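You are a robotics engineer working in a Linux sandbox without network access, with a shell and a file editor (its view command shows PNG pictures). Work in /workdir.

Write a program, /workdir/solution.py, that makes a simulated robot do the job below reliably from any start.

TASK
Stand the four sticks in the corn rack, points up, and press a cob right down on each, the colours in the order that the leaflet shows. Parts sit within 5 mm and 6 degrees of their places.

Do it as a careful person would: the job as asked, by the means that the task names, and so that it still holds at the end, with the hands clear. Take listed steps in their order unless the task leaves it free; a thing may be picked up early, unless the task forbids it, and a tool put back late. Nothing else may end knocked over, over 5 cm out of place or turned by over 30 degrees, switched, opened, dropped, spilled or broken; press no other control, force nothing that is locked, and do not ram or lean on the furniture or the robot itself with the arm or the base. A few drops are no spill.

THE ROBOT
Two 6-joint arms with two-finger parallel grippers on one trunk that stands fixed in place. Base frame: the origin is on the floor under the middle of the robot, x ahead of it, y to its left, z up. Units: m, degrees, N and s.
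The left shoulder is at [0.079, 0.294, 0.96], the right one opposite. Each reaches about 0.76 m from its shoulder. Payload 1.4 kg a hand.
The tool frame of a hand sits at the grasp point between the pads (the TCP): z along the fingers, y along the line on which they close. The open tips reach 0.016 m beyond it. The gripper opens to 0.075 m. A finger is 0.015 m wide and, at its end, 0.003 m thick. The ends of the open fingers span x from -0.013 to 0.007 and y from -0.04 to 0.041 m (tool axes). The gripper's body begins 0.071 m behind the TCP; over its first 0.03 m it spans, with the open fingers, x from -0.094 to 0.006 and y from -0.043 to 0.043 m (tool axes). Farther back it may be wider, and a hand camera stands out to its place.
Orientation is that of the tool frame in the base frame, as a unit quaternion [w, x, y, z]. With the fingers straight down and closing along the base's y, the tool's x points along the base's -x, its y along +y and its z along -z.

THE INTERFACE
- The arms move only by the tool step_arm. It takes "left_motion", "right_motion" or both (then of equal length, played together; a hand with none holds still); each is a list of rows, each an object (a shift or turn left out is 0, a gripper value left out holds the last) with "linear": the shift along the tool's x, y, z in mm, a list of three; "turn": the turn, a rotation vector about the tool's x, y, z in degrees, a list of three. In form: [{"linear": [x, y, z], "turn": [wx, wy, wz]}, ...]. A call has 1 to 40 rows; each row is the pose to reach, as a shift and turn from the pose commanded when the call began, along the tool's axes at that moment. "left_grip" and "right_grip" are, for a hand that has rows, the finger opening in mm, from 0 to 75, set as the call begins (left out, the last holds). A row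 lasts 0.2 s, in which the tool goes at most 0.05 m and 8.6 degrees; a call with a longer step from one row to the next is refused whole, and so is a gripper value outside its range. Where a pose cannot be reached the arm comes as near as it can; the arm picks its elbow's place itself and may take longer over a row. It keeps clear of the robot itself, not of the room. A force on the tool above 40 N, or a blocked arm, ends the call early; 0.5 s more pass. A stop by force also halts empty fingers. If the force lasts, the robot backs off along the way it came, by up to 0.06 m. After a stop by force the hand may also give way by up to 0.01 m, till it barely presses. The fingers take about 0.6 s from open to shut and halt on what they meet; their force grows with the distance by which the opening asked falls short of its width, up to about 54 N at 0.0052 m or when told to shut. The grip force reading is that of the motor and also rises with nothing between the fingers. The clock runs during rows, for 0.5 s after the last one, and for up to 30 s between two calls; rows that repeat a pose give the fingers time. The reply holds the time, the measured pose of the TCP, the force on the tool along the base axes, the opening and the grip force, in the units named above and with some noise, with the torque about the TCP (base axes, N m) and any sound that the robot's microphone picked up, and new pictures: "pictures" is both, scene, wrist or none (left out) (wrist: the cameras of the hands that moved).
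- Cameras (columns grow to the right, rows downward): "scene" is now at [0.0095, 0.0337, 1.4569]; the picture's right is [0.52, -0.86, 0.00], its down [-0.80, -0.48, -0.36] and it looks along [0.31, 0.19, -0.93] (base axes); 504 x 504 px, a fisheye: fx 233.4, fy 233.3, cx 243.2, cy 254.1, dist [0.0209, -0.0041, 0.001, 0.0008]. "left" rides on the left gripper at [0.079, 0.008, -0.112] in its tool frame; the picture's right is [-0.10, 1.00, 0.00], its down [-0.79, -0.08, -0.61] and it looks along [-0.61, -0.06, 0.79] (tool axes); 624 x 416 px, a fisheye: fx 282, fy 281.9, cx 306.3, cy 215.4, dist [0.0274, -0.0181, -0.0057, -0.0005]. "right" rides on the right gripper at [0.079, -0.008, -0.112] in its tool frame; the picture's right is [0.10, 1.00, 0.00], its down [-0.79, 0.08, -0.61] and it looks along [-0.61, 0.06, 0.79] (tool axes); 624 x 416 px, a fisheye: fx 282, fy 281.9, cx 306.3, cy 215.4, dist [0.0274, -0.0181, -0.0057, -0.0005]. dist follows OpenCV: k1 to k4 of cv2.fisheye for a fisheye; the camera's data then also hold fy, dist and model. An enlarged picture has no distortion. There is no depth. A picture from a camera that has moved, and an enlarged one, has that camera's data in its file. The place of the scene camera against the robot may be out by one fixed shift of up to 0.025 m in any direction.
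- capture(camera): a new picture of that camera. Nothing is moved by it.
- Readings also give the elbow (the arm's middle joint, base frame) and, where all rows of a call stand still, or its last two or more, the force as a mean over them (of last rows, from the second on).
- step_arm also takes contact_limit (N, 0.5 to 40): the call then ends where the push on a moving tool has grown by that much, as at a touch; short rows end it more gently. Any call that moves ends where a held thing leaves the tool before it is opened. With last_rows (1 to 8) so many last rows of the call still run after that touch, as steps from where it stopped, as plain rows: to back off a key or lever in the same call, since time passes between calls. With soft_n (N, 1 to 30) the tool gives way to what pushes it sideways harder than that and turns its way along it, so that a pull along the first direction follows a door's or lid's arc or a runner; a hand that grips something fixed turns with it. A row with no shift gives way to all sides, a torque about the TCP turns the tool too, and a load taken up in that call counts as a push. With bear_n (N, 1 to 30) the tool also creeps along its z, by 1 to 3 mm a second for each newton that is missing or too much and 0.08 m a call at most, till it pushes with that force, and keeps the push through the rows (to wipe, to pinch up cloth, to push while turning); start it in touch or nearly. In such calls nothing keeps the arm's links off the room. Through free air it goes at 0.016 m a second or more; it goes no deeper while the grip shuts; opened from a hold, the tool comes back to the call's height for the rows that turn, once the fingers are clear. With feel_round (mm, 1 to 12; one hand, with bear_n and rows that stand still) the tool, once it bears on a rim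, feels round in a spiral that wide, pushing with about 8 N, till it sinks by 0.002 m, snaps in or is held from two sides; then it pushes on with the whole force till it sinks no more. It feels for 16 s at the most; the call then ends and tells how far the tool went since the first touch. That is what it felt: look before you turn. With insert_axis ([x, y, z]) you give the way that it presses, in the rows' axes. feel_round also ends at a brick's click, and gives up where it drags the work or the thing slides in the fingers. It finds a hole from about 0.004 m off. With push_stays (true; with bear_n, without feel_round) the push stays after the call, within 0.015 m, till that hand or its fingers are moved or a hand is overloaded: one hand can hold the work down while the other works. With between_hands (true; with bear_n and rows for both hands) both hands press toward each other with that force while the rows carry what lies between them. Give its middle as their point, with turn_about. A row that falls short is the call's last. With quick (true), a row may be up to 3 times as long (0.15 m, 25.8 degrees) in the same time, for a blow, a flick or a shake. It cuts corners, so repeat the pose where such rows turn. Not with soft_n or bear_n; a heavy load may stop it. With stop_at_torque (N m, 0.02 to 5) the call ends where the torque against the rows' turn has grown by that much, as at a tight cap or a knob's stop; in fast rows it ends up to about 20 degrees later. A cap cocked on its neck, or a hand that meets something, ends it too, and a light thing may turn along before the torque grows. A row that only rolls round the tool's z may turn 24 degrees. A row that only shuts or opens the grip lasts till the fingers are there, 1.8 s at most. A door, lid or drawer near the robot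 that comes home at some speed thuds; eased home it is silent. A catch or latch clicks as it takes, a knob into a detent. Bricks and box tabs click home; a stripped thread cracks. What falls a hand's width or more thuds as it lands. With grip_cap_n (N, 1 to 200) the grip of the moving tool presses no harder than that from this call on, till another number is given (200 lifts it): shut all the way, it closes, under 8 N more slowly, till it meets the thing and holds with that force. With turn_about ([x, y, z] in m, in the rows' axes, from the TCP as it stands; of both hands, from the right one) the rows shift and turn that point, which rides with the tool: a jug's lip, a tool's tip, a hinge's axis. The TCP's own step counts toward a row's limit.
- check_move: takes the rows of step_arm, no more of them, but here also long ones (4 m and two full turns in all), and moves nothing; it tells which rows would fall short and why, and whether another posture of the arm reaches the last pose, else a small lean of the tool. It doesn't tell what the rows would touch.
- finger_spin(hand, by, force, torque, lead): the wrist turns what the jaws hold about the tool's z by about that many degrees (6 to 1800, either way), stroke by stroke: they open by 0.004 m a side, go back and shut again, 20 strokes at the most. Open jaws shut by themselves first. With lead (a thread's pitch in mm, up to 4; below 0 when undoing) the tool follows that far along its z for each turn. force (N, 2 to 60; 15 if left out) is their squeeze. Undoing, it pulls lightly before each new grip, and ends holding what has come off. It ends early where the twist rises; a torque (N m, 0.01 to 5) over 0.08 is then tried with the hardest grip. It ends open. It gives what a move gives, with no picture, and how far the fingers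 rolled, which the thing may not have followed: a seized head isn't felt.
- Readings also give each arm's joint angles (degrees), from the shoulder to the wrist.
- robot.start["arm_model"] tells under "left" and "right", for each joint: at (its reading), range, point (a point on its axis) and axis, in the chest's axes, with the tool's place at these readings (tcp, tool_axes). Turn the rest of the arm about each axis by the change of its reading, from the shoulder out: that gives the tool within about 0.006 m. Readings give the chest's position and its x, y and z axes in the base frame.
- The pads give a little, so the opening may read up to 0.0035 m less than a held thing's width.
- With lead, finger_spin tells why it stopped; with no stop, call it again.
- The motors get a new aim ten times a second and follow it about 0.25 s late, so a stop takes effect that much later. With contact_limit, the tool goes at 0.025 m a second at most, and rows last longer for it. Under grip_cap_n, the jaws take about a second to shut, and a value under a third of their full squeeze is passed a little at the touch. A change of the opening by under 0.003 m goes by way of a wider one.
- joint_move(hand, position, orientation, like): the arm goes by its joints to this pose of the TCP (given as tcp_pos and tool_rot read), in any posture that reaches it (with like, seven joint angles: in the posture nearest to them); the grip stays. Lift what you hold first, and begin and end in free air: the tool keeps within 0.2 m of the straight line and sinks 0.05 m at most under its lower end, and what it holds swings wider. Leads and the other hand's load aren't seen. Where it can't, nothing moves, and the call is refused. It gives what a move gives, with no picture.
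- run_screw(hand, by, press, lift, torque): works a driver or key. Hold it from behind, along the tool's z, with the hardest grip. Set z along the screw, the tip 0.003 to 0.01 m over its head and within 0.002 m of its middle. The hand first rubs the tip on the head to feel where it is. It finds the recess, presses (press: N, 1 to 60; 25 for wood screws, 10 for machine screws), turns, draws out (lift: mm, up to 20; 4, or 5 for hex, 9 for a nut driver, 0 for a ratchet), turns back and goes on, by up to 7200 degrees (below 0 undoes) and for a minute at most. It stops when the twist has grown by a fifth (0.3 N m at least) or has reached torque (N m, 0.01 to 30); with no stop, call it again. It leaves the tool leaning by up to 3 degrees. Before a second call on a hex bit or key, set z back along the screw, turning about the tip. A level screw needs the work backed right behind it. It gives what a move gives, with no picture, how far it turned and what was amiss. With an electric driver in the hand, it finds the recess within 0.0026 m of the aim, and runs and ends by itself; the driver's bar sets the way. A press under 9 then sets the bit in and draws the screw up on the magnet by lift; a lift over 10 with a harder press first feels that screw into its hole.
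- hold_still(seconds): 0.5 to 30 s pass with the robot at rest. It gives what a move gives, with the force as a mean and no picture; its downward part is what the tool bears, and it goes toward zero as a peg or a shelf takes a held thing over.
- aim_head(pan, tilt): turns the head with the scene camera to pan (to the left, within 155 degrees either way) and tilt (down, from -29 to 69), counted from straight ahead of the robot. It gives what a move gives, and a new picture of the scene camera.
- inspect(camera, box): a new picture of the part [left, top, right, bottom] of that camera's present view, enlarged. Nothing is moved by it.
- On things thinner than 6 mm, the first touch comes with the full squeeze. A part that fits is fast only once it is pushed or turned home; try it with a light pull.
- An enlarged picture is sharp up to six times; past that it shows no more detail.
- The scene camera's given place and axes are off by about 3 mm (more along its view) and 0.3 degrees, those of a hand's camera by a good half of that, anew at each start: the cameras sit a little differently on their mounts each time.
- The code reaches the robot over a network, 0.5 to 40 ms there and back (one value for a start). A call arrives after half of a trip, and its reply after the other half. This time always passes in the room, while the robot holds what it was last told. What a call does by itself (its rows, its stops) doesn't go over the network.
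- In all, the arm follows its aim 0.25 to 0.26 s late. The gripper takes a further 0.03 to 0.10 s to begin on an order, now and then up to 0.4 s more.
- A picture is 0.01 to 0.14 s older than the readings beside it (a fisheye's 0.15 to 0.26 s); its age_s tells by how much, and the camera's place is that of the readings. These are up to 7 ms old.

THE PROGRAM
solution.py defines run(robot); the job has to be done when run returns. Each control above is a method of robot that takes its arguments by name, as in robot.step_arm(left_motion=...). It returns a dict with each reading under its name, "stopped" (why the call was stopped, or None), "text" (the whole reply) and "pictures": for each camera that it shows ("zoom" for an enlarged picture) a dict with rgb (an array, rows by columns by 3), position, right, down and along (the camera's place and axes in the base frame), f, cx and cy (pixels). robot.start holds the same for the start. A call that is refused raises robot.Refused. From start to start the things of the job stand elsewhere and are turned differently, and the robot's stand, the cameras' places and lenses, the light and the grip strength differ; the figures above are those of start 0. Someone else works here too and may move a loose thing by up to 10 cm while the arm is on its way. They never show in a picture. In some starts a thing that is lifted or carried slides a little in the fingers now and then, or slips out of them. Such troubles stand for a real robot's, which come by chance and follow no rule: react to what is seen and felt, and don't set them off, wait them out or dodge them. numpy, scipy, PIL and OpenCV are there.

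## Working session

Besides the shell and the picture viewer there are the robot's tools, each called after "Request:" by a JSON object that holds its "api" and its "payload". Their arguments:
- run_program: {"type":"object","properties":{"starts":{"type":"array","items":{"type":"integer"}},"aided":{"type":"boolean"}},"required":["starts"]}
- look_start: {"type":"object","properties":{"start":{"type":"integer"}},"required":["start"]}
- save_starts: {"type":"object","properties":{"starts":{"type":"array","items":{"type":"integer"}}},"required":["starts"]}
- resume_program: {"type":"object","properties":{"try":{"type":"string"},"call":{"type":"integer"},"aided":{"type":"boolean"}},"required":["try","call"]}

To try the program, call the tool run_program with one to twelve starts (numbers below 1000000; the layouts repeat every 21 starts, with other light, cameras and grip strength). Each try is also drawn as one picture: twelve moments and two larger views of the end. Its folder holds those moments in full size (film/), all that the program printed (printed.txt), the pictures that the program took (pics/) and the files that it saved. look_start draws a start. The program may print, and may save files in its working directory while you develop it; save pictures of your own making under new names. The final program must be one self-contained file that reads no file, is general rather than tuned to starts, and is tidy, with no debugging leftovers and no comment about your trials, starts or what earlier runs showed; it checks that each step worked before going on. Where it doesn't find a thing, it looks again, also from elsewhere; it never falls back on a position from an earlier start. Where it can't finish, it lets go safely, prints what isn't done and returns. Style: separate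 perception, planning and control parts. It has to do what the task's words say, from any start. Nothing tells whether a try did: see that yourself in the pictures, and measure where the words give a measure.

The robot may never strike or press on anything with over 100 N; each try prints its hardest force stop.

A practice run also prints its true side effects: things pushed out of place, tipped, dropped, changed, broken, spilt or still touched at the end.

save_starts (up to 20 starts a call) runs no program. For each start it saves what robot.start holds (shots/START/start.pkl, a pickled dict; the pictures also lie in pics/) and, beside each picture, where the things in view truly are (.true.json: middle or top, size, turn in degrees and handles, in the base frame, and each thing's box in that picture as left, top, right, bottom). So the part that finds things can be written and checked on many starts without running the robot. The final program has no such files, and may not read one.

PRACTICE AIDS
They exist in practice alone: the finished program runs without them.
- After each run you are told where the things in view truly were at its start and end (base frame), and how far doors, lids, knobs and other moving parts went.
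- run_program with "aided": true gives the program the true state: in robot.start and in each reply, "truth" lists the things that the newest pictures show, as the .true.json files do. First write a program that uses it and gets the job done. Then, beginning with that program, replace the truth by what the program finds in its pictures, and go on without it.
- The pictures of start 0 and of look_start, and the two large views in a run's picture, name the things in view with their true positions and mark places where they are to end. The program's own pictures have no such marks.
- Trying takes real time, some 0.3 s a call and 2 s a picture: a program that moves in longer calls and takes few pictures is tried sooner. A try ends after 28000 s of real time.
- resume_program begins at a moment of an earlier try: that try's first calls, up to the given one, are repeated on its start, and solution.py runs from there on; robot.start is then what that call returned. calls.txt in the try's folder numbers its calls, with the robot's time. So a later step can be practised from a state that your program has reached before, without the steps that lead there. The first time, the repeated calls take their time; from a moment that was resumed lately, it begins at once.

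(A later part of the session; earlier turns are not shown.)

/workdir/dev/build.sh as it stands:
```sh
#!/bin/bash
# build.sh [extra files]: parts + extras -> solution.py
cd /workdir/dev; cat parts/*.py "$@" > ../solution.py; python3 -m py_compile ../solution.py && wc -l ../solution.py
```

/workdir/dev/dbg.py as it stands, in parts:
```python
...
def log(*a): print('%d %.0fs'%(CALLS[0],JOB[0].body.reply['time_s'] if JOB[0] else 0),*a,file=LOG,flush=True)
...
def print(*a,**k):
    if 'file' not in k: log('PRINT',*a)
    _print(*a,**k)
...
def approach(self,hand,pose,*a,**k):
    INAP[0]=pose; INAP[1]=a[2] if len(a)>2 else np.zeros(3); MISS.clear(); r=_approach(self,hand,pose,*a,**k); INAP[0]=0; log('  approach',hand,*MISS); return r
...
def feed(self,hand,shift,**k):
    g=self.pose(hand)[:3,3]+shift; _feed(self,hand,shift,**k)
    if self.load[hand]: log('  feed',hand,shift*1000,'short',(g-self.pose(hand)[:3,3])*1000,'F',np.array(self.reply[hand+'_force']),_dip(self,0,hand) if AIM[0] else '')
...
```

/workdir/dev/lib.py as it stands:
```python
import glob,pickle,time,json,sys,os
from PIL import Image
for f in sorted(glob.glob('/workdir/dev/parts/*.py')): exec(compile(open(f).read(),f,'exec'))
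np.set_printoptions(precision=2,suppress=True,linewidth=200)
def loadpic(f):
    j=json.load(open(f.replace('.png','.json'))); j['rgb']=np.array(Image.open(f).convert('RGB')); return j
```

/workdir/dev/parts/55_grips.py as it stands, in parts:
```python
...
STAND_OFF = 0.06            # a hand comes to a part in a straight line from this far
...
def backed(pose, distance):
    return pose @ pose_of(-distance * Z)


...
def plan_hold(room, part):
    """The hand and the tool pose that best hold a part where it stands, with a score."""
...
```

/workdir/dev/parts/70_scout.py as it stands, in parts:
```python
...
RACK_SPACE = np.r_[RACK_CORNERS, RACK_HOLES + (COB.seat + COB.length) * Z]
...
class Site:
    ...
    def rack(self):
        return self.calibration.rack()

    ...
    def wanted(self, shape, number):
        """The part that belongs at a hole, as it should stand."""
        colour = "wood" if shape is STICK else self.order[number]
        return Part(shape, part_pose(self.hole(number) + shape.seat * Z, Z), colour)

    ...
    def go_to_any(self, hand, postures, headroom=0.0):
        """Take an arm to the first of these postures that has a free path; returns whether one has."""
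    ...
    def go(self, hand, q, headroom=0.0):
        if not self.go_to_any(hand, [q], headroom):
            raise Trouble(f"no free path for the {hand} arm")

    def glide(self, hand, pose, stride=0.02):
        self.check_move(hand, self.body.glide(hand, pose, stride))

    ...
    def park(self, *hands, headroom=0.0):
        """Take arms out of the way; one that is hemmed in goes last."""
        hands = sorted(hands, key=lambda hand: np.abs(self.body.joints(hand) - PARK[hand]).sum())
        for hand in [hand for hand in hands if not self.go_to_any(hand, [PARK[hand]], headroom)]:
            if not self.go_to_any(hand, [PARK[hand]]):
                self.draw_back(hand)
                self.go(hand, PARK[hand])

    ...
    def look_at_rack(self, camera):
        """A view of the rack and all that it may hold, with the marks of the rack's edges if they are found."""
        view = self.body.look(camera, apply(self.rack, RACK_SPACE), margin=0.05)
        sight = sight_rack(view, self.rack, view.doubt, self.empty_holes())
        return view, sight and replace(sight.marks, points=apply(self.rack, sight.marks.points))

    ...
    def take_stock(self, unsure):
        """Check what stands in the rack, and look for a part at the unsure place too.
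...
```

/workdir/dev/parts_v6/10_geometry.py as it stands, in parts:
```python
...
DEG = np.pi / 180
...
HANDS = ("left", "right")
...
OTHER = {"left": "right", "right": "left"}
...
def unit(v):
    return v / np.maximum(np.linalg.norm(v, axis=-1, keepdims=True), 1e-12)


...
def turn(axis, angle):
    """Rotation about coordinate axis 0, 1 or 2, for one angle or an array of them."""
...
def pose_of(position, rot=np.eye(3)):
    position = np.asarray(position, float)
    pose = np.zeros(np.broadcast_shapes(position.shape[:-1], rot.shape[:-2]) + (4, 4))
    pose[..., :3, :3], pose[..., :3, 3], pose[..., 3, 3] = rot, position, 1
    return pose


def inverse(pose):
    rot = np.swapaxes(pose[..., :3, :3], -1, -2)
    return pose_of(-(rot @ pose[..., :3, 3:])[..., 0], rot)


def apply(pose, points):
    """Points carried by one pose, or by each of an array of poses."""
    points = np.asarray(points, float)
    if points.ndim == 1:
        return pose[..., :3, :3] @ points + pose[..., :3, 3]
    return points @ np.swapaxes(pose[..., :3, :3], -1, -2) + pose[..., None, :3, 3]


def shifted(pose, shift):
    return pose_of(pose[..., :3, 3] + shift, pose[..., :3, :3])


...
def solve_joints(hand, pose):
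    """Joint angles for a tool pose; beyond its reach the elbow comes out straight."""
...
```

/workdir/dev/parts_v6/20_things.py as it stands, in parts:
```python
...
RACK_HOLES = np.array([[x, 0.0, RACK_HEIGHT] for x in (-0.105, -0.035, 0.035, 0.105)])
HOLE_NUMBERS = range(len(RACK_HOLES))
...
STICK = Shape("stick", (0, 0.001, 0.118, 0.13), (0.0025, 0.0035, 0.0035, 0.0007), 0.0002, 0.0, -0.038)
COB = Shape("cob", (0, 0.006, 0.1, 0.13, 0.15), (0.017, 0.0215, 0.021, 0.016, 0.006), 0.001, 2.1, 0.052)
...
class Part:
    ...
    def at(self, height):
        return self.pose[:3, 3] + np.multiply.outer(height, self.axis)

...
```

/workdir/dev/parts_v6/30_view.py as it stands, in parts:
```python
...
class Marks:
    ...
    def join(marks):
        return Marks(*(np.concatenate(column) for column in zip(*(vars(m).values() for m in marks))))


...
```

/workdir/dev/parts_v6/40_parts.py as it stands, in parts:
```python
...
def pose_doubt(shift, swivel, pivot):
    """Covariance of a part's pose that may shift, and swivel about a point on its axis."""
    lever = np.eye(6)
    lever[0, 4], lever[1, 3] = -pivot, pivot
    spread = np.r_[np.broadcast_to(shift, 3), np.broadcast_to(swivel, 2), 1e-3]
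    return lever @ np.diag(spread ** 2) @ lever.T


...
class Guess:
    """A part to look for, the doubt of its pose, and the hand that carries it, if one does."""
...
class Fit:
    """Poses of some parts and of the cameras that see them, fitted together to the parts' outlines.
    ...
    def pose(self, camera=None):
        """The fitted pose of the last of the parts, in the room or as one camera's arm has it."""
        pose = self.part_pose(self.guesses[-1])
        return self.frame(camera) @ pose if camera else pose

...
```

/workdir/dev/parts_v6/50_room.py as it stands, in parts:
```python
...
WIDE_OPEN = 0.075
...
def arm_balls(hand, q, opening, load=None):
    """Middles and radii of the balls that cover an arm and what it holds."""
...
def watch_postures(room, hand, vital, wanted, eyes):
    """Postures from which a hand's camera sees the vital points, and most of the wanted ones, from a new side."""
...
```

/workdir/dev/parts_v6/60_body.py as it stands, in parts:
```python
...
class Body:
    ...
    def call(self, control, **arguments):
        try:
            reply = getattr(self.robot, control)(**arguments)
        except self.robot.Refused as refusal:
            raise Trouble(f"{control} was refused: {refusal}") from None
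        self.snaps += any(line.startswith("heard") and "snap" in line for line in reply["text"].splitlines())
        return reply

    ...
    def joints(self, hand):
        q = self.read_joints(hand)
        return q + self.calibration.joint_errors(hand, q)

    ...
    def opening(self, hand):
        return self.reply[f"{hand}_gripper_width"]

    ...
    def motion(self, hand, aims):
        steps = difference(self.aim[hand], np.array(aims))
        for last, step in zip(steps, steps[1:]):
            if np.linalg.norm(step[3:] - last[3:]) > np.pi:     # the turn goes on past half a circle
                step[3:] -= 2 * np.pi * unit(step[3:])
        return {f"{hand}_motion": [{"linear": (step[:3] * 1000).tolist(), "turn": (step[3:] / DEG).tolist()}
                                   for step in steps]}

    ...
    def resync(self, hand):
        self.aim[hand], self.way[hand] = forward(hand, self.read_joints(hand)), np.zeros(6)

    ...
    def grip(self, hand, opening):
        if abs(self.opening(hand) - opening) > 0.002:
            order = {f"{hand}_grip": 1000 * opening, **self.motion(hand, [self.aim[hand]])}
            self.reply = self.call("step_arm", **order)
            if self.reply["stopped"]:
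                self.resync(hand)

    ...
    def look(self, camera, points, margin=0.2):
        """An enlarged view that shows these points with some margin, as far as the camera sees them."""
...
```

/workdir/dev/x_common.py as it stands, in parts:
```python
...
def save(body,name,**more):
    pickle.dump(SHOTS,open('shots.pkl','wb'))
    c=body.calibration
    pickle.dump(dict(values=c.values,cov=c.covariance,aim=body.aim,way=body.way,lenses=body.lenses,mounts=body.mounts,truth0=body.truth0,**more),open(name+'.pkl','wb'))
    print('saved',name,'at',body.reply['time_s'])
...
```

```bash
cd /workdir/dev; tail -3 /workdir/runs/039_start311/calls.txt | cut -c1-200; cat > x10.py <<'EOF'


# ---------------------------------------------------------------- experiment: watch the cobs
def load_job(robot, path, done=True):
    job, CALLS[0] = pickle.load(open(path, 'rb')); job.body.robot = robot; JOB[0] = job
    job.body.reply = {**job.body.reply, **{k: v for k, v in robot.start.items() if k.startswith(('left', 'right', 'time'))}}
    if done:
        for n in HOLE_NUMBERS: job.site.placed[COB, n] = job.site.wanted(COB, n); job.pressed.add((COB, n))
        job.site.lying = []
        for h in HANDS: job.body.resync(h)
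    return job
def true_offsets(job):
    T = job.body.robot.truth; r = next((t for t in T if t['name'] == 'corn rack'), None)
    if r is None: return ''
    R = pose_of(np.array(r['centre']), turn(2, r['yaw'] * DEG)); out = []
    for n in HOLE_NUMBERS:
        t = next((t for t in T if t['name'].startswith(job.site.order[n])), None)
        if t: out.append('%s%s' % ((np.array(t['centre']) - apply(R, RACK_HOLES[n]))[:2] * 1000, t['tilt']))
    return 'TRUE ' + ' '.join(out)
def _run(robot):
    job = load_job(robot, '/workdir/runs/039_start311/state_cob3_810.pkl')
    for k in range(14):
        job.site.take_stock(None); job.body.reply = job.body.call('hold_still', seconds=0.5); log(true_offsets(job))
        job.body.reply = job.body.call('hold_still', seconds=25)
EOF
./build.sh dbg.py x10.py
```

```text
890 1053.8 s check_move
891 1053.8 s check_move
892 1054.7 s step_arm
2898 ../solution.py
```

Request:
{"api": "resume_program", "payload": {"try": "039_start311", "call": 892, "aided": true}}

```text
start 311: the program ran to its end; ended at 1463 s after 42 calls; force stops 0; side effects: none; picture: runs/040_start311/film.png
truly, at the start (base frame, m): corn rack middle [0.7, 0.03, 0.762], turned -90.0 degrees; corn stick middle [0.548, -0.166, 0.759], turned -91.0 degrees; corn stick middle [0.547, -0.199, 0.759], turned -91.0 degrees; corn stick middle [0.546, -0.233, 0.759], turned -91.0 degrees; corn stick middle [0.546, -0.267, 0.759], turned -91.0 degrees; yellow corn cob middle [0.518, 0.083, 0.765], turned -86.0 degrees; purple corn cob middle [0.508, 0.236, 0.765], turned -86.0 degrees; white corn cob middle [0.523, 0.006, 0.765], turned -86.0 degrees; red corn cob middle [0.513, 0.159, 0.765], turned -86.0 degrees; cob tray middle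 [0.515, 0.121, 0.747], turned -86.0 degrees; stick rest middle [0.544, -0.216, 0.748], turned -91.0 degrees
truly, at the end (base frame, m): corn rack middle [0.7, 0.03, 0.762], turned -90.0 degrees; corn stick middle [0.698, 0.136, 0.812], turned -65.0 degrees; corn stick middle [0.702, 0.063, 0.812], turned -11.0 degrees; corn stick middle [0.698, -0.007, 0.812], turned -19.0 degrees; corn stick middle [0.699, -0.074, 0.812], turned -73.0 degrees; yellow corn cob middle [0.695, 0.14, 0.912], turned -99.0 degrees; purple corn cob middle [0.705, 0.06, 0.912], turned -85.0 degrees; white corn cob middle [0.695, -0.01, 0.912], turned -78.0 degrees; red corn cob middle [0.699, -0.072, 0.912], turned -91.0 degrees; stick rest middle [0.544, -0.216, 0.748], turned -91.0 degrees
```

```bash
cut -c1-200 /workdir/runs/040_start311/log.txt
```

```text
811 1055s   take_stock . -> rack [698.1  35. ] -89.7 cob0 [-3.6  6.4  0.1] cob1 [ 6.2 -4.9  0.9] cob2 [-3.  -5.  -0.9] cob3 [ 0.5  3.4 -0.4]
812 1058s TRUE [-5.  5.]3 [ 5. -5.]3 [-5. -5.]3 [-1.  3.]1
814 1084s   take_stock . -> rack [698.1  35. ] -89.7 cob0 [-3.6  6.4  0.1] cob1 [ 6.2 -5.   0.8] cob2 [-3.  -5.  -0.9] cob3 [ 0.6  3.4 -0.4]
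815 1087s TRUE [-5.  5.]3 [ 5. -5.]3 [-5. -5.]3 [-1.  3.]1
817 1113s   take_stock . -> rack [698.1  35. ] -89.7 cob0 [-3.3  6.4  0. ] cob1 [ 6.2 -5.   0.9] cob2 [-3.  -5.  -0.9] cob3 [ 0.6  3.4 -0.4]
818 1116s TRUE [-5.  5.]3 [ 5. -5.]3 [-5. -5.]3 [-1.  3.]1
820 1142s   take_stock . -> rack [698.1  35. ] -89.7 cob0 [-3.4  6.4  0.1] cob1 [ 6.1 -5.   0.9] cob2 [-3.  -5.  -0.9] cob3 [ 0.6  3.4 -0.4]
821 1146s TRUE [-5.  5.]3 [ 5. -5.]3 [-5. -5.]3 [-1.  3.]1
823 1171s   take_stock . -> rack [698.1  35. ] -89.7 cob0 [-3.4  6.4  0.1] cob1 [ 6.2 -4.9  0.8] cob2 [-3.  -5.  -0.9] cob3 [ 0.7  3.4 -0.5]
824 1175s TRUE [-5.  5.]3 [ 5. -5.]3 [-5. -5.]3 [-1.  3.]1
826 1200s   take_stock . -> rack [698.1  35. ] -89.7 cob0 [-3.5  6.4  0.1] cob1 [ 6.2 -5.   0.9] cob2 [-3.  -5.  -0.9] cob3 [ 0.6  3.4 -0.4]
827 1204s TRUE [-5.  5.]3 [ 5. -5.]3 [-5. -5.]3 [-1.  3.]1
829 1230s   take_stock . -> rack [698.1  35. ] -89.7 cob0 [-3.2  6.5 -0. ] cob1 [ 6.1 -4.9  0.9] cob2 [-3.  -5.  -0.9] cob3 [ 0.7  3.4 -0.5]
830 1234s TRUE [-5.  5.]3 [ 5. -5.]3 [-5. -5.]3 [-1.  3.]1
832 1260s   take_stock . -> rack [698.1  35. ] -89.7 cob0 [-3.5  6.4  0. ] cob1 [ 6.2 -4.9  0.9] cob2 [-3.  -5.  -0.9] cob3 [ 0.6  3.4 -0.4]
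833 1264s TRUE [-5.  5.]3 [ 5. -5.]3 [-5. -5.]3 [-1.  3.]1
835 1289s   take_stock . -> rack [698.1  35. ] -89.7 cob0 [-3.8  6.3  0.2] cob1 [ 6.1 -5.   0.9] cob2 [-3.  -5.  -0.9] cob3 [ 0.6  3.4 -0.4]
836 1292s TRUE [-5.  5.]3 [ 5. -5.]3 [-5. -5.]3 [-1.  3.]1
838 1318s   take_stock . -> rack [698.1  35. ] -89.7 cob0 [-3.6  6.4  0.1] cob1 [ 6.3 -4.9  0.8] cob2 [-3.  -5.  -0.9] cob3 [ 0.7  3.4 -0.5]
839 1321s TRUE [-5.  5.]3 [ 5. -5.]3 [-5. -5.]3 [-1.  3.]1
841 1347s   take_stock . -> rack [698.1  35. ] -89.7 cob0 [-3.9  6.3  0.2] cob1 [ 6.1 -5.   0.9] cob2 [-3.  -5.  -0.9] cob3 [ 0.7  3.4 -0.5]
842 1350s TRUE [-5.  5.]3 [ 5. -5.]3 [-5. -5.]3 [-1.  3.]1
844 1376s   take_stock . -> rack [698.1  35. ] -89.7 cob0 [-3.4  6.4  0.1] cob1 [ 6.2 -5.   0.9] cob2 [-3.  -5.  -0.9] cob3 [ 0.6  3.4 -0.4]
845 1379s TRUE [-5.  5.]3 [ 5. -5.]3 [-5. -5.]3 [-1.  3.]1
847 1404s   take_stock . -> rack [698.1  35. ] -89.7 cob0 [-3.7  6.4  0.2] cob1 [ 6.2 -4.9  0.8] cob2 [-3.1 -5.  -0.9] cob3 [ 0.7  3.4 -0.5]
848 1408s TRUE [-5.  5.]3 [ 5. -5.]3 [-5. -5.]3 [-1.  3.]1
850 1433s   take_stock . -> rack [698.1  35. ] -89.7 cob0 [-3.4  6.4  0. ] cob1 [ 6.1 -4.9  0.9] cob2 [-3.  -5.  -0.9] cob3 [ 0.7  3.4 -0.4]
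851 1437s TRUE [-5.  5.]3 [ 5. -5.]3 [-5. -5.]3 [-1.  3.]1
852 1463s end, real 1853s
```

```bash
cd /workdir/dev; grep -n "^def \|^class " parts/30_view.py parts/10_geometry.py; grep -n "def sight_rack" -A42 parts/30_view.py; sed -n '/^def between/,/^def spaced/p' parts/10_geometry.py; sed -n '/^def spaced/,/^$/p' parts/10_geometry.py
```

```text
parts/30_view.py:5:def camera_pose(picture):
parts/30_view.py:10:def fisheye_pixels(lens, local):
parts/30_view.py:20:class Eye:
parts/30_view.py:27:class View(Eye):
parts/30_view.py:69:def greenness(rgb):
parts/30_view.py:73:def peaks(scores, places):
parts/30_view.py:84:class Marks:
parts/30_view.py:105:class RackSight:
parts/30_view.py:113:def rack_edges(eye):
parts/30_view.py:125:def mark_rack_edges(view, camera, reach):
parts/30_view.py:157:def mark_rack_holes(view, camera, holes):
parts/30_view.py:173:def find_hole(view, hole):
parts/30_view.py:191:def aim_at_rack(view, camera, reach):
parts/30_view.py:207:def sight_rack(view, rack, doubt, holes=HOLE_NUMBERS):
parts/30_view.py:236:def spot_rack(view, table):
parts/30_view.py:251:def rack_strays(view, rack, leaflet):
parts/30_view.py:258:def label_side(sights):
parts/30_view.py:274:class Calibration:
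parts/10_geometry.py:34:class Trouble(Exception):
parts/10_geometry.py:38:def unit(v):
parts/10_geometry.py:42:def angle_between(a, b):
parts/10_geometry.py:46:def heading(angle):
parts/10_geometry.py:50:def turn(axis, angle):
parts/10_geometry.py:62:def pose_of(position, rot=np.eye(3)):
parts/10_geometry.py:69:def inverse(pose):
parts/10_geometry.py:74:def apply(pose, points):
parts/10_geometry.py:82:def shifted(pose, shift):
parts/10_geometry.py:86:def nudge(six):
parts/10_geometry.py:91:def difference(a, b):
parts/10_geometry.py:97:def apart(a, b):
parts/10_geometry.py:102:def between(a, b, fractions):
parts/10_geometry.py:106:def spaced(a, b, stride, angle):
parts/10_geometry.py:113:def swing(a, b):
parts/10_geometry.py:118:def combinations(*choices):
parts/10_geometry.py:122:def slopes(function, at, step=1e-5):
parts/10_geometry.py:140:def tool_axes(azimuth, pitch, roll=0.0):
parts/10_geometry.py:145:def joints_from_reading(hand, degrees):
parts/10_geometry.py:150:def link_frames(hand, q):
parts/10_geometry.py:166:def forward(hand, q):
parts/10_geometry.py:170:def solve_joints(hand, pose):
parts/10_geometry.py:188:def joint_room(q):
parts/10_geometry.py:195:def gravity_torques(hand, q):
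207:def sight_rack(view, rack, doubt, holes=HOLE_NUMBERS):
208-    """Fit the rack in a view, given its rough pose and the doubt of the camera's pose against it."""
209-    start = inverse(rack) @ view.pose
210-    whiten = np.linalg.inv(np.linalg.cholesky(doubt))
211-    moves = slopes(lambda six: view.project(RACK_CORNERS.mean(0), start @ nudge(six)), np.zeros(6))
212-    reach = 3.5 * np.sqrt(np.trace(moves @ doubt @ moves.T)) + 4
213-    camera = aim_at_rack(view, start, reach) if reach > 25 else start
214-    for span in [r for r in (24, 14, 8) if r < 1.5 * reach] + [5, 3, 3]:
215-        marks, sought = mark_rack_edges(view, camera, span)
216-        found = mark_rack_holes(view, camera, holes) if span <= 5 else []
217-        if len(marks) < 2:
218-            return None
219-        marks = Marks.join(marks + found)
220-        scale = max(span / 4, 0.7)
221-
222-        def residuals(six):
223-            misses = marks.misses(view, start @ nudge(six))
224-            robust = np.sign(misses) * scale * np.sqrt(np.log1p((misses / scale) ** 2))
225-            return np.concatenate([robust * marks.weights * 0.7 / scale, whiten @ six])
226-
227-        camera = start @ nudge(least_squares(residuals, difference(start, camera), x_scale=0.01, max_nfev=12).x)
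228-    close = np.abs(marks.misses(view, camera)) < 1.0
229-    if close.sum() < max(30, 0.4 * sought) or close.mean() < 0.75:
230-        return None
231-    marks = Marks(*(column[close] for column in vars(marks).values()))
232-    change = slopes(lambda six: marks.misses(view, camera @ nudge(six)) * marks.weights, np.zeros(6))
233-    return RackSight(view, camera, change.T @ change, marks)
234-
235-
236-def spot_rack(view, table):
237-    """Rough pose of the rack from the largest green patch of a view, or None."""
238-    mask = cv2.morphologyEx((greenness(view.rgb) > 0.09).astype(np.uint8), cv2.MORPH_OPEN, np.ones((5, 5)))
239-    count, labels, stats, _ = cv2.connectedComponentsWithStats(mask)
240-    if count < 2:
241-        return None
242-    pixels = np.argwhere(labels == 1 + stats[1:, cv2.CC_STAT_AREA].argmax())[:, ::-1]
243-    flat = view.on_level(pixels, table + 0.6 * RACK_HEIGHT)[:, :2]
244-    middle, size, tilt = cv2.minAreaRect(flat.astype(np.float32))
245-    if not 1.2 * RACK_HALF[0] < max(size) < 3 * RACK_HALF[0]:
246-        return None
247-    yaw = (tilt + (0 if size[0] > size[1] else 90)) * DEG
248-    return pose_of([*middle, table], turn(2, yaw))
249-
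def between(a, b, fractions):
    return a @ nudge(np.outer(fractions, difference(a, b)))


def spaced(a, b, stride, angle):
def spaced(a, b, stride, angle):
    """Poses on the straight way from a to b, in even steps of less than this shift and turn."""
    step = difference(a, b)
    count = int(max(np.linalg.norm(step[:3]) / stride, np.linalg.norm(step[3:]) / angle)) + 1
    return between(a, b, np.arange(1, count + 1) / count)
```

```bash
cd /workdir/dev; sed -n '1,/^def _run/p' x10.py | head -n -1 > x_cobs.py; cat > x11.py <<'EOF'
def peek(job, what):
    job.body.look('scene', apply(job.site.rack, RACK_SPACE), margin=0.05); log('   ', what, true_offsets(job))
def pinch(body, hand, opening, cap):
    body.reply = body.call('step_arm', **{f'{hand}_grip': 1000 * opening, 'grip_cap_n': cap, **body.motion(hand, [body.aim[hand]])})
def lean_doubt():
    return pose_doubt([0.0005, 0.0005, 0.0003], 2 * DEG, STICK.seat / 2 - COB.seat)
NV = [0]
def measure(job, part, cameras):
    site = job.site
    looks = [site.look_at_rack(c) for c in cameras]
    fit = Fit([v for v, _ in looks], [Guess(part, lean_doubt())], site.hidden, {v: m for v, m in looks if m})
    NV[0] += 1; pickle.dump((looks, part, job.body.robot.truth, site.rack, site.room(), {h: (job.body.joints(h), job.body.opening(h)) for h in HANDS}), open('views%03d.pkl' % NV[0], 'wb'))
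    lean = (replace(part, pose=fit.pose()).middle - part.middle) * [1, 1, 0]
    log('  measure', NV[0], part, lean[:2] * 1000, true_offsets(job))
    return fit, lean
def post(job, number):
    body, site = job.body, job.site
    part, stick = site.placed[COB, number], site.placed[STICK, number]
    room = site.room(without=[part, stick])
    hand, tool, score = plan_hold(room, part); helper = OTHER[hand]
    log('straighten', number, hand, 'grip', (inverse(part.pose) @ tool)[:3, 3] * 1000, 'dir', tool[:3, 2] * 100)
    site.park(*HANDS)
    body.grip(hand, WIDE_OPEN); body.grip(helper, WIDE_OPEN)
    site.go(hand, solve_joints(hand, backed(tool, STAND_OFF)))
    balls = [arm_balls(hand, solve_joints(hand, stage), WIDE_OPEN) for stage in (tool, backed(tool, STAND_OFF))]
    room = replace(room, other_arm=tuple(map(np.concatenate, zip(*balls))))
    ok = site.go_to_any(helper, watch_postures(room, helper, part.at(np.array([-0.03, 0.0, 0.13])), part.at(np.linspace(-0.05, 0.15, 14)), [np.array([0, 0, 1.45])]))
    return hand, tool, part, [hand] + [helper] * ok + ['scene']
def shove(job, hand, tool, part, fit, lean, goal, cap=3):
    body, site = job.body, job.site
    frame = fit.frame(hand)
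    end = frame @ shifted(tool, goal)
    along = unit(end[:3, 2] * [1, 1, 0]); travel = (goal - lean) @ along
    way = unit(np.sign(travel) * along - 0.3 * Z)
    start = shifted(end, -travel * along)
    body.grip(hand, 0.064)
    site.glide(hand, backed(start, 0.03)); site.glide(hand, start)
    body.approach(hand, start, way, 0.0006, rounds=4)
    peek(job, 'before')
    pinch(body, hand, 0.0, cap)
    peek(job, 'pinched %.1f F%.1f' % (body.opening(hand) * 1000, body.reply[hand + '_grasp_force']))
    for _ in range(3):
        missing = (end[:3, 3] - body.pose(hand)[:3, 3]) @ along * np.sign(travel)
        if missing > 0.0007:
            p0 = body.pose(hand)[:3, 3]
            body.feed(hand, missing * (np.sign(travel) * along - 0.3 * Z), stride=0.0015)
            log('    fed', '%.1f' % (missing * 1000), (body.pose(hand)[:3, 3] - p0) * 1000, 'left', (end[:3, 3] - body.pose(hand)[:3, 3]) * 1000)
    peek(job, 'moved to %s' % (goal[:2] * 1000))
    pinch(body, hand, 0.064, 200)
    peek(job, 'opened')
    site.glide(hand, backed(body.pose(hand), STAND_OFF))
def _run(robot):
    job = load_job(robot, '/workdir/runs/039_start311/state_cob3_810.pkl'); site = job.site
    for number in HOLE_NUMBERS:
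        hand, tool, part, cameras = post(job, number)
        for k in range(4):
            fit, lean = measure(job, part, cameras)
            if np.linalg.norm(lean) < 0.0038 or k == 3: break
            local = lean @ site.rack[:3, :3]
            goal = site.rack[:3, :3] @ (-0.001 * np.sign(local) * (np.abs(local) > 0.002))
            shove(job, hand, tool, part, fit, lean, goal)
    site.park(*HANDS); peek(job, 'end')
EOF
./build.sh dbg.py x_cobs.py x11.py
```

```text
2955 ../solution.py
```

Request:
{"api": "resume_program", "payload": {"try": "039_start311", "call": 892, "aided": true}}

```text
start 311: the program ran to its end; ended at 1332 s after 273 calls; force stops 0; side effects: none; picture: runs/041_start311/film.png
truly, at the start (base frame, m): corn rack middle [0.7, 0.03, 0.762], turned -90.0 degrees; corn stick middle [0.548, -0.166, 0.759], turned -91.0 degrees; corn stick middle [0.547, -0.199, 0.759], turned -91.0 degrees; corn stick middle [0.546, -0.233, 0.759], turned -91.0 degrees; corn stick middle [0.546, -0.267, 0.759], turned -91.0 degrees; yellow corn cob middle [0.518, 0.083, 0.765], turned -86.0 degrees; purple corn cob middle [0.508, 0.236, 0.765], turned -86.0 degrees; white corn cob middle [0.523, 0.006, 0.765], turned -86.0 degrees; red corn cob middle [0.513, 0.159, 0.765], turned -86.0 degrees; cob tray middle [0.515, 0.121, 0.747], turned -86.0 degrees; stick rest middle [0.544, -0.216, 0.748], turned -91.0 degrees
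truly, at the end (base frame, m): corn rack middle [0.7, 0.03, 0.762], turned -90.0 degrees; corn stick middle [0.701, 0.133, 0.812], turned -71.0 degrees; corn stick middle [0.702, 0.063, 0.812], turned -14.0 degrees; corn stick middle [0.698, -0.007, 0.812], turned -18.0 degrees; corn stick middle [0.7, -0.076, 0.812], turned -75.0 degrees; yellow corn cob middle [0.705, 0.129, 0.912], turned -105.0 degrees; purple corn cob middle [0.706, 0.06, 0.912], turned -88.0 degrees; white corn cob middle [0.694, -0.01, 0.912], turned -78.0 degrees; red corn cob middle [0.7, -0.078, 0.912], turned -93.0 degrees; stick rest middle [0.544, -0.216, 0.748], turned -91.0 degrees
```

```bash
grep -v " fit0" /workdir/runs/041_start311/log.txt | cut -c1-150 | head -120
```

```text
810 1055s straighten 0 left grip [ 0.  0. 75.] dir [ 86.6 -50.    0. ]
825 1069s   measure 1 yellow cob [-3.7  4.7] TRUE [-5.  5.]3 [ 5. -5.]3 [-5. -5.]3 [-1.  3.]1
838 1087s   approach left [0.4 1.1 1.6] [ 0.2 -1.   0.5] [-0.  -1.8  0.7] [-0.6 -0.6  0.2]
839 1087s     before TRUE [-5.  5.]3 [ 5. -5.]3 [-5. -5.]3 [-1.  3.]1
841 1089s     pinched 44.0 F3.0 TRUE [-5.  2.]2 [ 5. -5.]3 [-6. -5.]3 [-2.  4.]2
843 1091s     fed 6.7 [ 5.3 -3.8 -0.1] left [ 0.1 -0.3  0.8]
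844 1091s     moved to [ 1. -1.] TRUE [ 1. -2.]0 [ 5. -5.]3 [-6. -5.]3 [-2.  4.]2
846 1092s     opened TRUE [ 1. -2.]0 [ 5. -5.]3 [-6. -5.]3 [-2.  5.]2
853 1096s   measure 2 yellow cob [ 0.8 -0.7] TRUE [ 1. -2.]0 [ 5. -5.]3 [-6. -5.]3 [-2.  5.]2
853 1096s straighten 1 left grip [  0.   0. 102.] dir [ 96.1   0.  -27.6]
866 1121s   measure 3 purple cob [ 4.3 -5.1] TRUE [ 1. -2.]0 [ 5. -5.]3 [-6. -5.]3 [-2.  5.]2
877 1134s   approach left [-1.1  0.8  2.4] [ 0.1 -0.8  0.6] [ 0.1 -0.4  0.9]
878 1134s     before TRUE [ 1. -2.]0 [ 5. -5.]3 [-6. -5.]3 [-2.  5.]2
880 1136s     pinched 43.7 F5.3 TRUE [ 1. -2.]0 [5. 0.]2 [-6. -5.]3 [-2.  5.]2
882 1138s     fed 4.8 [-3.7 -0.4  0.3] left [-1.1  0.7  0.6]
884 1138s     fed 1.1 [-1.2 -0.   0. ] left [0.1 0.7 0.6]
885 1138s     moved to [-1.  1.] TRUE [ 1. -2.]1 [1. 1.]1 [-6. -5.]3 [-3.  5.]2
887 1139s     opened TRUE [ 1. -2.]1 [5. 0.]2 [-6. -5.]3 [-3.  5.]2
892 1142s   measure 4 purple cob [4.2 0.6] TRUE [ 1. -2.]1 [5. 0.]2 [-6. -5.]3 [-3.  5.]2
902 1153s   approach left [-0.3  0.5  2.6] [-0.2 -1.1  3.1] [-0.  -0.4 -0.9]
903 1153s     before TRUE [ 1. -2.]1 [5. 0.]2 [-6. -5.]3 [-3.  5.]2
905 1156s     pinched 43.6 F5.7 TRUE [ 1. -3.]1 [5. 0.]2 [-6. -5.]3 [-3.  5.]3
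907 1158s     fed 5.0 [-3.6 -0.1  0.1] left [-1.5  0.1 -1. ]
909 1159s     fed 1.5 [-1.1 -0.  -0.1] left [-0.4  0.1 -1. ]
910 1159s     moved to [-1. -0.] TRUE [ 1. -4.]1 [1. 0.]1 [-6. -5.]3 [-4.  5.]3
912 1160s     opened TRUE [ 1. -4.]1 [5. 0.]2 [-6. -5.]3 [-4.  5.]3
917 1162s   measure 5 purple cob [4.4 0.4] TRUE [ 1. -4.]1 [5. 0.]2 [-6. -5.]3 [-4.  5.]3
927 1174s   approach left [-0.4 -0.7  2.4] [-0.6  0.3  1.5] [ 0.4 -0.3  0.1]
928 1174s     before TRUE [ 1. -4.]1 [5. 0.]2 [-6. -5.]3 [-4.  5.]3
930 1176s     pinched 43.6 F4.5 TRUE [ 1. -4.]2 [5. 0.]2 [-6. -5.]3 [-4.  5.]3
932 1178s     fed 4.9 [-2.9  0.1  0.2] left [-2.  -0.2 -0.1]
934 1179s     fed 2.0 [-2.  -0.3  0.1] left [-0.   0.1 -0.2]
935 1179s     moved to [-1. -0.] TRUE [ 1. -6.]2 [1. 0.]0 [-6. -5.]3 [-5.  5.]3
937 1180s     opened TRUE [ 1. -6.]2 [5. 0.]2 [-6. -5.]3 [-5.  5.]3
942 1182s   measure 6 purple cob [ 4.5 -0.3] TRUE [ 1. -6.]2 [5. 0.]2 [-6. -5.]3 [-5.  5.]3
942 1182s straighten 2 left grip [  0.   0. 102.] dir [ 99.    0.  -13.9]
952 1206s   measure 7 white cob [-5.4 -5.1] TRUE [ 1. -6.]2 [5. 0.]2 [-6. -5.]3 [-5.  5.]3
959 1213s   approach left [0.1 0.  1.7]
960 1213s     before TRUE [ 1. -6.]2 [5. 0.]2 [-6. -5.]3 [-5.  5.]3
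962 1216s     pinched 42.8 F6.1 TRUE [ 1. -6.]2 [ 5. -1.]2 [-6. -2.]2 [-5.  5.]3
964 1217s     fed 6.2 [ 5.7 -0.5 -0.1] left [0.5 0.5 1.8]
965 1217s     moved to [1. 1.] TRUE [ 2. -6.]2 [ 5. -5.]3 [-1. -2.]1 [-5.  5.]3
967 1219s     opened TRUE [ 2. -6.]2 [ 5. -5.]3 [-6. -4.]3 [-5.  5.]3
972 1221s   measure 8 white cob [-5.4 -3.8] TRUE [ 2. -6.]2 [ 5. -5.]3 [-6. -4.]3 [-5.  5.]3
978 1227s   approach left [0.1 0.  1.2]
979 1227s     before TRUE [ 2. -6.]2 [ 5. -5.]3 [-6. -4.]3 [-5.  5.]3
981 1229s     pinched 42.5 F5.6 TRUE [ 2. -6.]2 [ 5. -5.]3 [-6. -1.]2 [-5.  5.]3
983 1231s     fed 5.8 [ 4.7  0.1 -0.1] left [ 1.1 -0.2  2.3]
985 1232s     fed 1.1 [ 1.3 -0.5  0.1] left [-0.2  0.3  2.2]
986 1232s     moved to [1. 1.] TRUE [ 3. -6.]2 [ 5. -5.]3 [-1. -2.]1 [-5.  5.]3
988 1234s     opened TRUE [ 3. -6.]3 [ 5. -5.]3 [-6. -3.]2 [-5.  5.]3
993 1236s   measure 9 white cob [-5.4 -3.4] TRUE [ 3. -6.]3 [ 5. -5.]3 [-6. -3.]3 [-5.  5.]3
999 1243s   approach left [-0.3 -0.   1.2]
1000 1243s     before TRUE [ 3. -6.]3 [ 5. -5.]3 [-6. -3.]3 [-5.  5.]3
1002 1246s     pinched 42.7 F5.5 TRUE [ 3. -6.]3 [ 5. -5.]3 [-6. -1.]2 [-5.  5.]3
1004 1247s     fed 5.7 [ 6.   0.1 -0.1] left [-0.3 -0.1  2.7]
1005 1247s     moved to [1. 1.] TRUE [ 4. -6.]3 [ 5. -5.]3 [-1. -1.]1 [-5.  5.]3
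1007 1249s     opened TRUE [ 4. -6.]3 [ 5. -5.]3 [-6. -3.]2 [-5.  5.]3
1012 1251s   measure 10 white cob [-5.5 -2.6] TRUE [ 4. -6.]3 [ 5. -5.]3 [-6. -3.]2 [-5.  5.]3
1012 1251s straighten 3 right grip [ 0.  0. 75.] dir [86.6 50.   0. ]
1027 1276s   measure 11 red cob [-4.1  5.6] TRUE [ 4. -6.]3 [ 5. -5.]3 [-6. -3.]2 [-5.  5.]3
1038 1291s   approach right [-1.9 -1.  -0.6] [1.1 0.  2.2] [ 0.3  0.1 -0.4]
1039 1291s     before TRUE [ 5. -6.]3 [ 5. -5.]3 [-6. -3.]3 [-5.  5.]3
1041 1293s     pinched 43.2 F6.2 TRUE [ 5. -6.]3 [ 5. -5.]3 [-6. -4.]3 [-4. -4.]2
1043 1294s     fed 1.1 [ 1.2  1.4 -0. ] left [-0.3 -0.7 -0.4]
1044 1294s     moved to [ 1. -1.] TRUE [ 5. -6.]3 [ 5. -5.]3 [-6. -4.]3 [-2. -3.]1
1046 1296s     opened TRUE [ 5. -6.]3 [ 5. -5.]3 [-6. -4.]3 [-5. -4.]2
1053 1300s   measure 12 red cob [-3.9 -3.6] TRUE [ 5. -6.]3 [ 5. -5.]3 [-6. -4.]3 [-5. -4.]2
1061 1310s   approach right [-0.7  0.1  0.7] [0.4 0.3 1.1]
1062 1310s     before TRUE [ 5. -6.]3 [ 5. -5.]3 [-6. -4.]3 [-5. -4.]2
1064 1313s     pinched 43.4 F4.1 TRUE [ 5. -6.]3 [ 5. -5.]3 [-6. -5.]3 [-4. -4.]2
1066 1315s     fed 5.9 [ 5.   3.2 -0.1] left [ 1.3 -2.3  0.9]
1067 1315s     moved to [1. 1.] TRUE [ 5. -6.]3 [ 6. -5.]3 [-6. -5.]3 [ 1. -1.]0
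1069 1316s     opened TRUE [ 5. -6.]3 [ 6. -5.]3 [-6. -5.]3 [ 0. -3.]1
1076 1320s   measure 13 red cob [ 0.7 -2.7] TRUE [ 5. -6.]3 [ 6. -5.]3 [-6. -5.]3 [ 0. -3.]1
1083 1332s     end TRUE [ 5. -6.]3 [ 6. -5.]3 [-6. -5.]3 [ 0. -3.]1
1083 1332s end, real 490s
```

```bash
cd /workdir/runs/041_start311; grep " fit0" log.txt | cut -c1-200; cd /workdir/dev; cat ld.py | head -30; python3 - <<'EOF'
from PIL import Image
import numpy as np
ims=[Image.open('/workdir/runs/041_start311/fit%03d.jpg'%k) for k in (1,3,7,11)]
W=max(i.width for i in ims); H=sum(i.height for i in ims)
m=Image.new('RGB',(W,H)); y=0
for i in ims: m.paste(i,(0,y)); y+=i.height
m.save('/workdir/pics/m1.png'); print(m.size)
EOF
```

```text
825 1069s     fit001 l*r*s* m2.64 yellow cob 1.00/240 1.00/174 0.87/210 [-1.7  2.2  0.1 -1.9 -1.5] views [ 1.7 -0.5 -0.2] [-0.7  2.2 -0.7] [ 2.2 -0.8  1.2]
853 1096s     fit002 l*r*s* m2.63 yellow cob 0.99/240 0.99/174 1.00/213 [ 0.5 -0.4  0.2  0.2  0.3] views [-1.1 -1.5 -0.3] [0.7 1.1 1.5] [ 3.4 -0.8  1.2]
866 1121s     fit003 l*s* m0.62 purple cob 0.99/240 0.00/45 [ 2.2 -2.5  0.1  1.9  1.7] views [ 0.9 -1.3  0. ] [ 0.2 -1.9  0.1]
892 1142s     fit004 l*s* m0.61 purple cob 0.98/240 0.00/39 [ 2.1  0.3  0.2 -0.2  1.6] views [ 0.9 -2.1 -0.2] [ 0.5 -1.6 -0.1]
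917 1162s     fit005 l*s* m0.61 purple cob 0.98/240 0.00/32 [ 2.2  0.2  0.2 -0.1  1.7] views [ 1.  -2.2 -0.1] [ 0.4 -1.5 -0.2]
942 1182s     fit006 l*s* m0.62 purple cob 0.98/240 0.00/29 [ 2.2 -0.1  0.2  0.2  1.7] views [ 0.8 -1.9 -0.3] [ 0.4 -1.5 -0.2]
952 1206s     fit007 l*s m0.78 white cob 1.00/240 0.78/82 [-2.6 -2.5  0.   2.  -2.1] views [ 0.8 -2.6  1.2] [-0.5  0.6  0.1]
972 1221s     fit008 l*s m0.75 white cob 1.00/240 0.80/75 [-2.6 -1.9  0.   1.4 -2.1] views [ 0.7 -3.2  0.3] [-0.6  0.7  0.1]
993 1236s     fit009 l*s m0.76 white cob 1.00/240 0.78/78 [-2.6 -1.7  0.1  1.3 -2.1] views [ 0.6 -3.1  0.8] [-0.4  0.6  0.1]
1012 1251s     fit010 l*s m0.75 white cob 0.99/240 0.78/76 [-2.7 -1.3  0.   1.  -2.1] views [ 1.  -3.   0.3] [-0.3  0.7  0.1]
1027 1276s     fit011 rl*s* m2.17 red cob 0.95/240 0.92/157 1.00/201 [-2.   2.7  0.1 -2.2 -1.6] views [-0.3  0.1  0.8] [ 1.8 -0.2 -1.3] [ 0.1 -1.4  1. ]
1053 1300s     fit012 rl*s* m2.21 red cob 0.95/240 0.98/157 1.00/203 [-1.9 -1.8  0.2  1.4 -1.5] views [ 3.  -0.4  0.5] [ 1.6 -0.3 -1. ] [ 0.6 -1.8  1. ]
1076 1320s     fit013 rl*s* m2.18 red cob 0.94/240 0.89/157 0.99/200 [ 0.4 -1.3  0.2  1.   0.2] views [ 3.1 -0.6  0.8] [ 1.5 -0.4 -0.8] [-0.1 -1.4  0.9]
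exec(open('/workdir/dev/lib.py').read())
import types,copyreg
_s=open('/workdir/dev/dbg.py').read(); exec(_s[_s.index('def draw_pts'):_s.index('_Fit=Fit')])
def sheet(ims,cols,size=None,out='/workdir/pics/m1.png'):
    size=size or 1600//cols; rows=(len(ims)+cols-1)//cols; W=np.zeros((rows*size,cols*size,3),np.uint8)
    for i,im in enumerate(ims):
        k=size/max(im.shape[:2]); im=cv2.resize(im,None,fx=k,fy=k,interpolation=cv2.INTER_AREA); W[i//cols*size:i//cols*size+im.shape[0],i%cols*size:i%cols*size+im.shape[1]]=im[:size,:size]
    Image.fromarray(W).save(out)
_m=sys.modules['sol']=types.ModuleType('sol')
def _shape(n): return STICK if n=='stick' else COB
for _c in [c for c in list(globals().values()) if isinstance(c,type)]+[_shape]: setattr(_m,_c.__name__,_c)
def loadfit(run,n):
    views,guesses,anchors,arms,room=pickle.load(open(sorted(glob.glob('/workdir/runs/*%s/fit%03d.pkl'%(run,n)))[-1],'rb'))
    anchors={views[k] if isinstance(k,int) else k:v for k,v in (anchors or {}).items()}
    def hidden(view,part,pts):
        r=replace(room,parts=[p for p in room.parts if np.linalg.norm(p.middle-part.middle)>0.03])
        return np.any([r.hides(view.eye,pts)]+[hidden_by_balls(view.eye,pts,*arm_balls(h,*arms[h])) for h in HANDS],0)
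    return views,guesses,hidden,anchors
def loadstate(run,name): return pickle.load(open(sorted(glob.glob('/workdir/runs/*%s/state_%s*.pkl'%(run,name)))[-1],'rb'))[0]
def loadview(run,n,job):
    pic=loadpic(sorted(glob.glob('/workdir/runs/*%s/pics/%03d_zoom.png'%(run,n)))[-1])
    if pic['position'][2]>1.35: return job.body.place(View('scene',pic,None))
    return lambda hand: job.body.place(View(hand,pic,solve_joints(hand,camera_pose(pic)@inverse(job.body.mounts[hand]))))
def picof(run,call):
    d=sorted(glob.glob('/workdir/runs/*%s'%run))[-1]
    calls=[int(l.split()[0]) for l in open(d+'/calls.txt') if 'inspect' in l]
    pics=sorted(int(os.path.basename(f).split('_')[0]) for f in glob.glob(d+'/pics/*zoom.png'))
    assert len(calls)==len(pics),(len(calls),len(pics)); return pics[calls.index(call)]
(1560, 2080)
```

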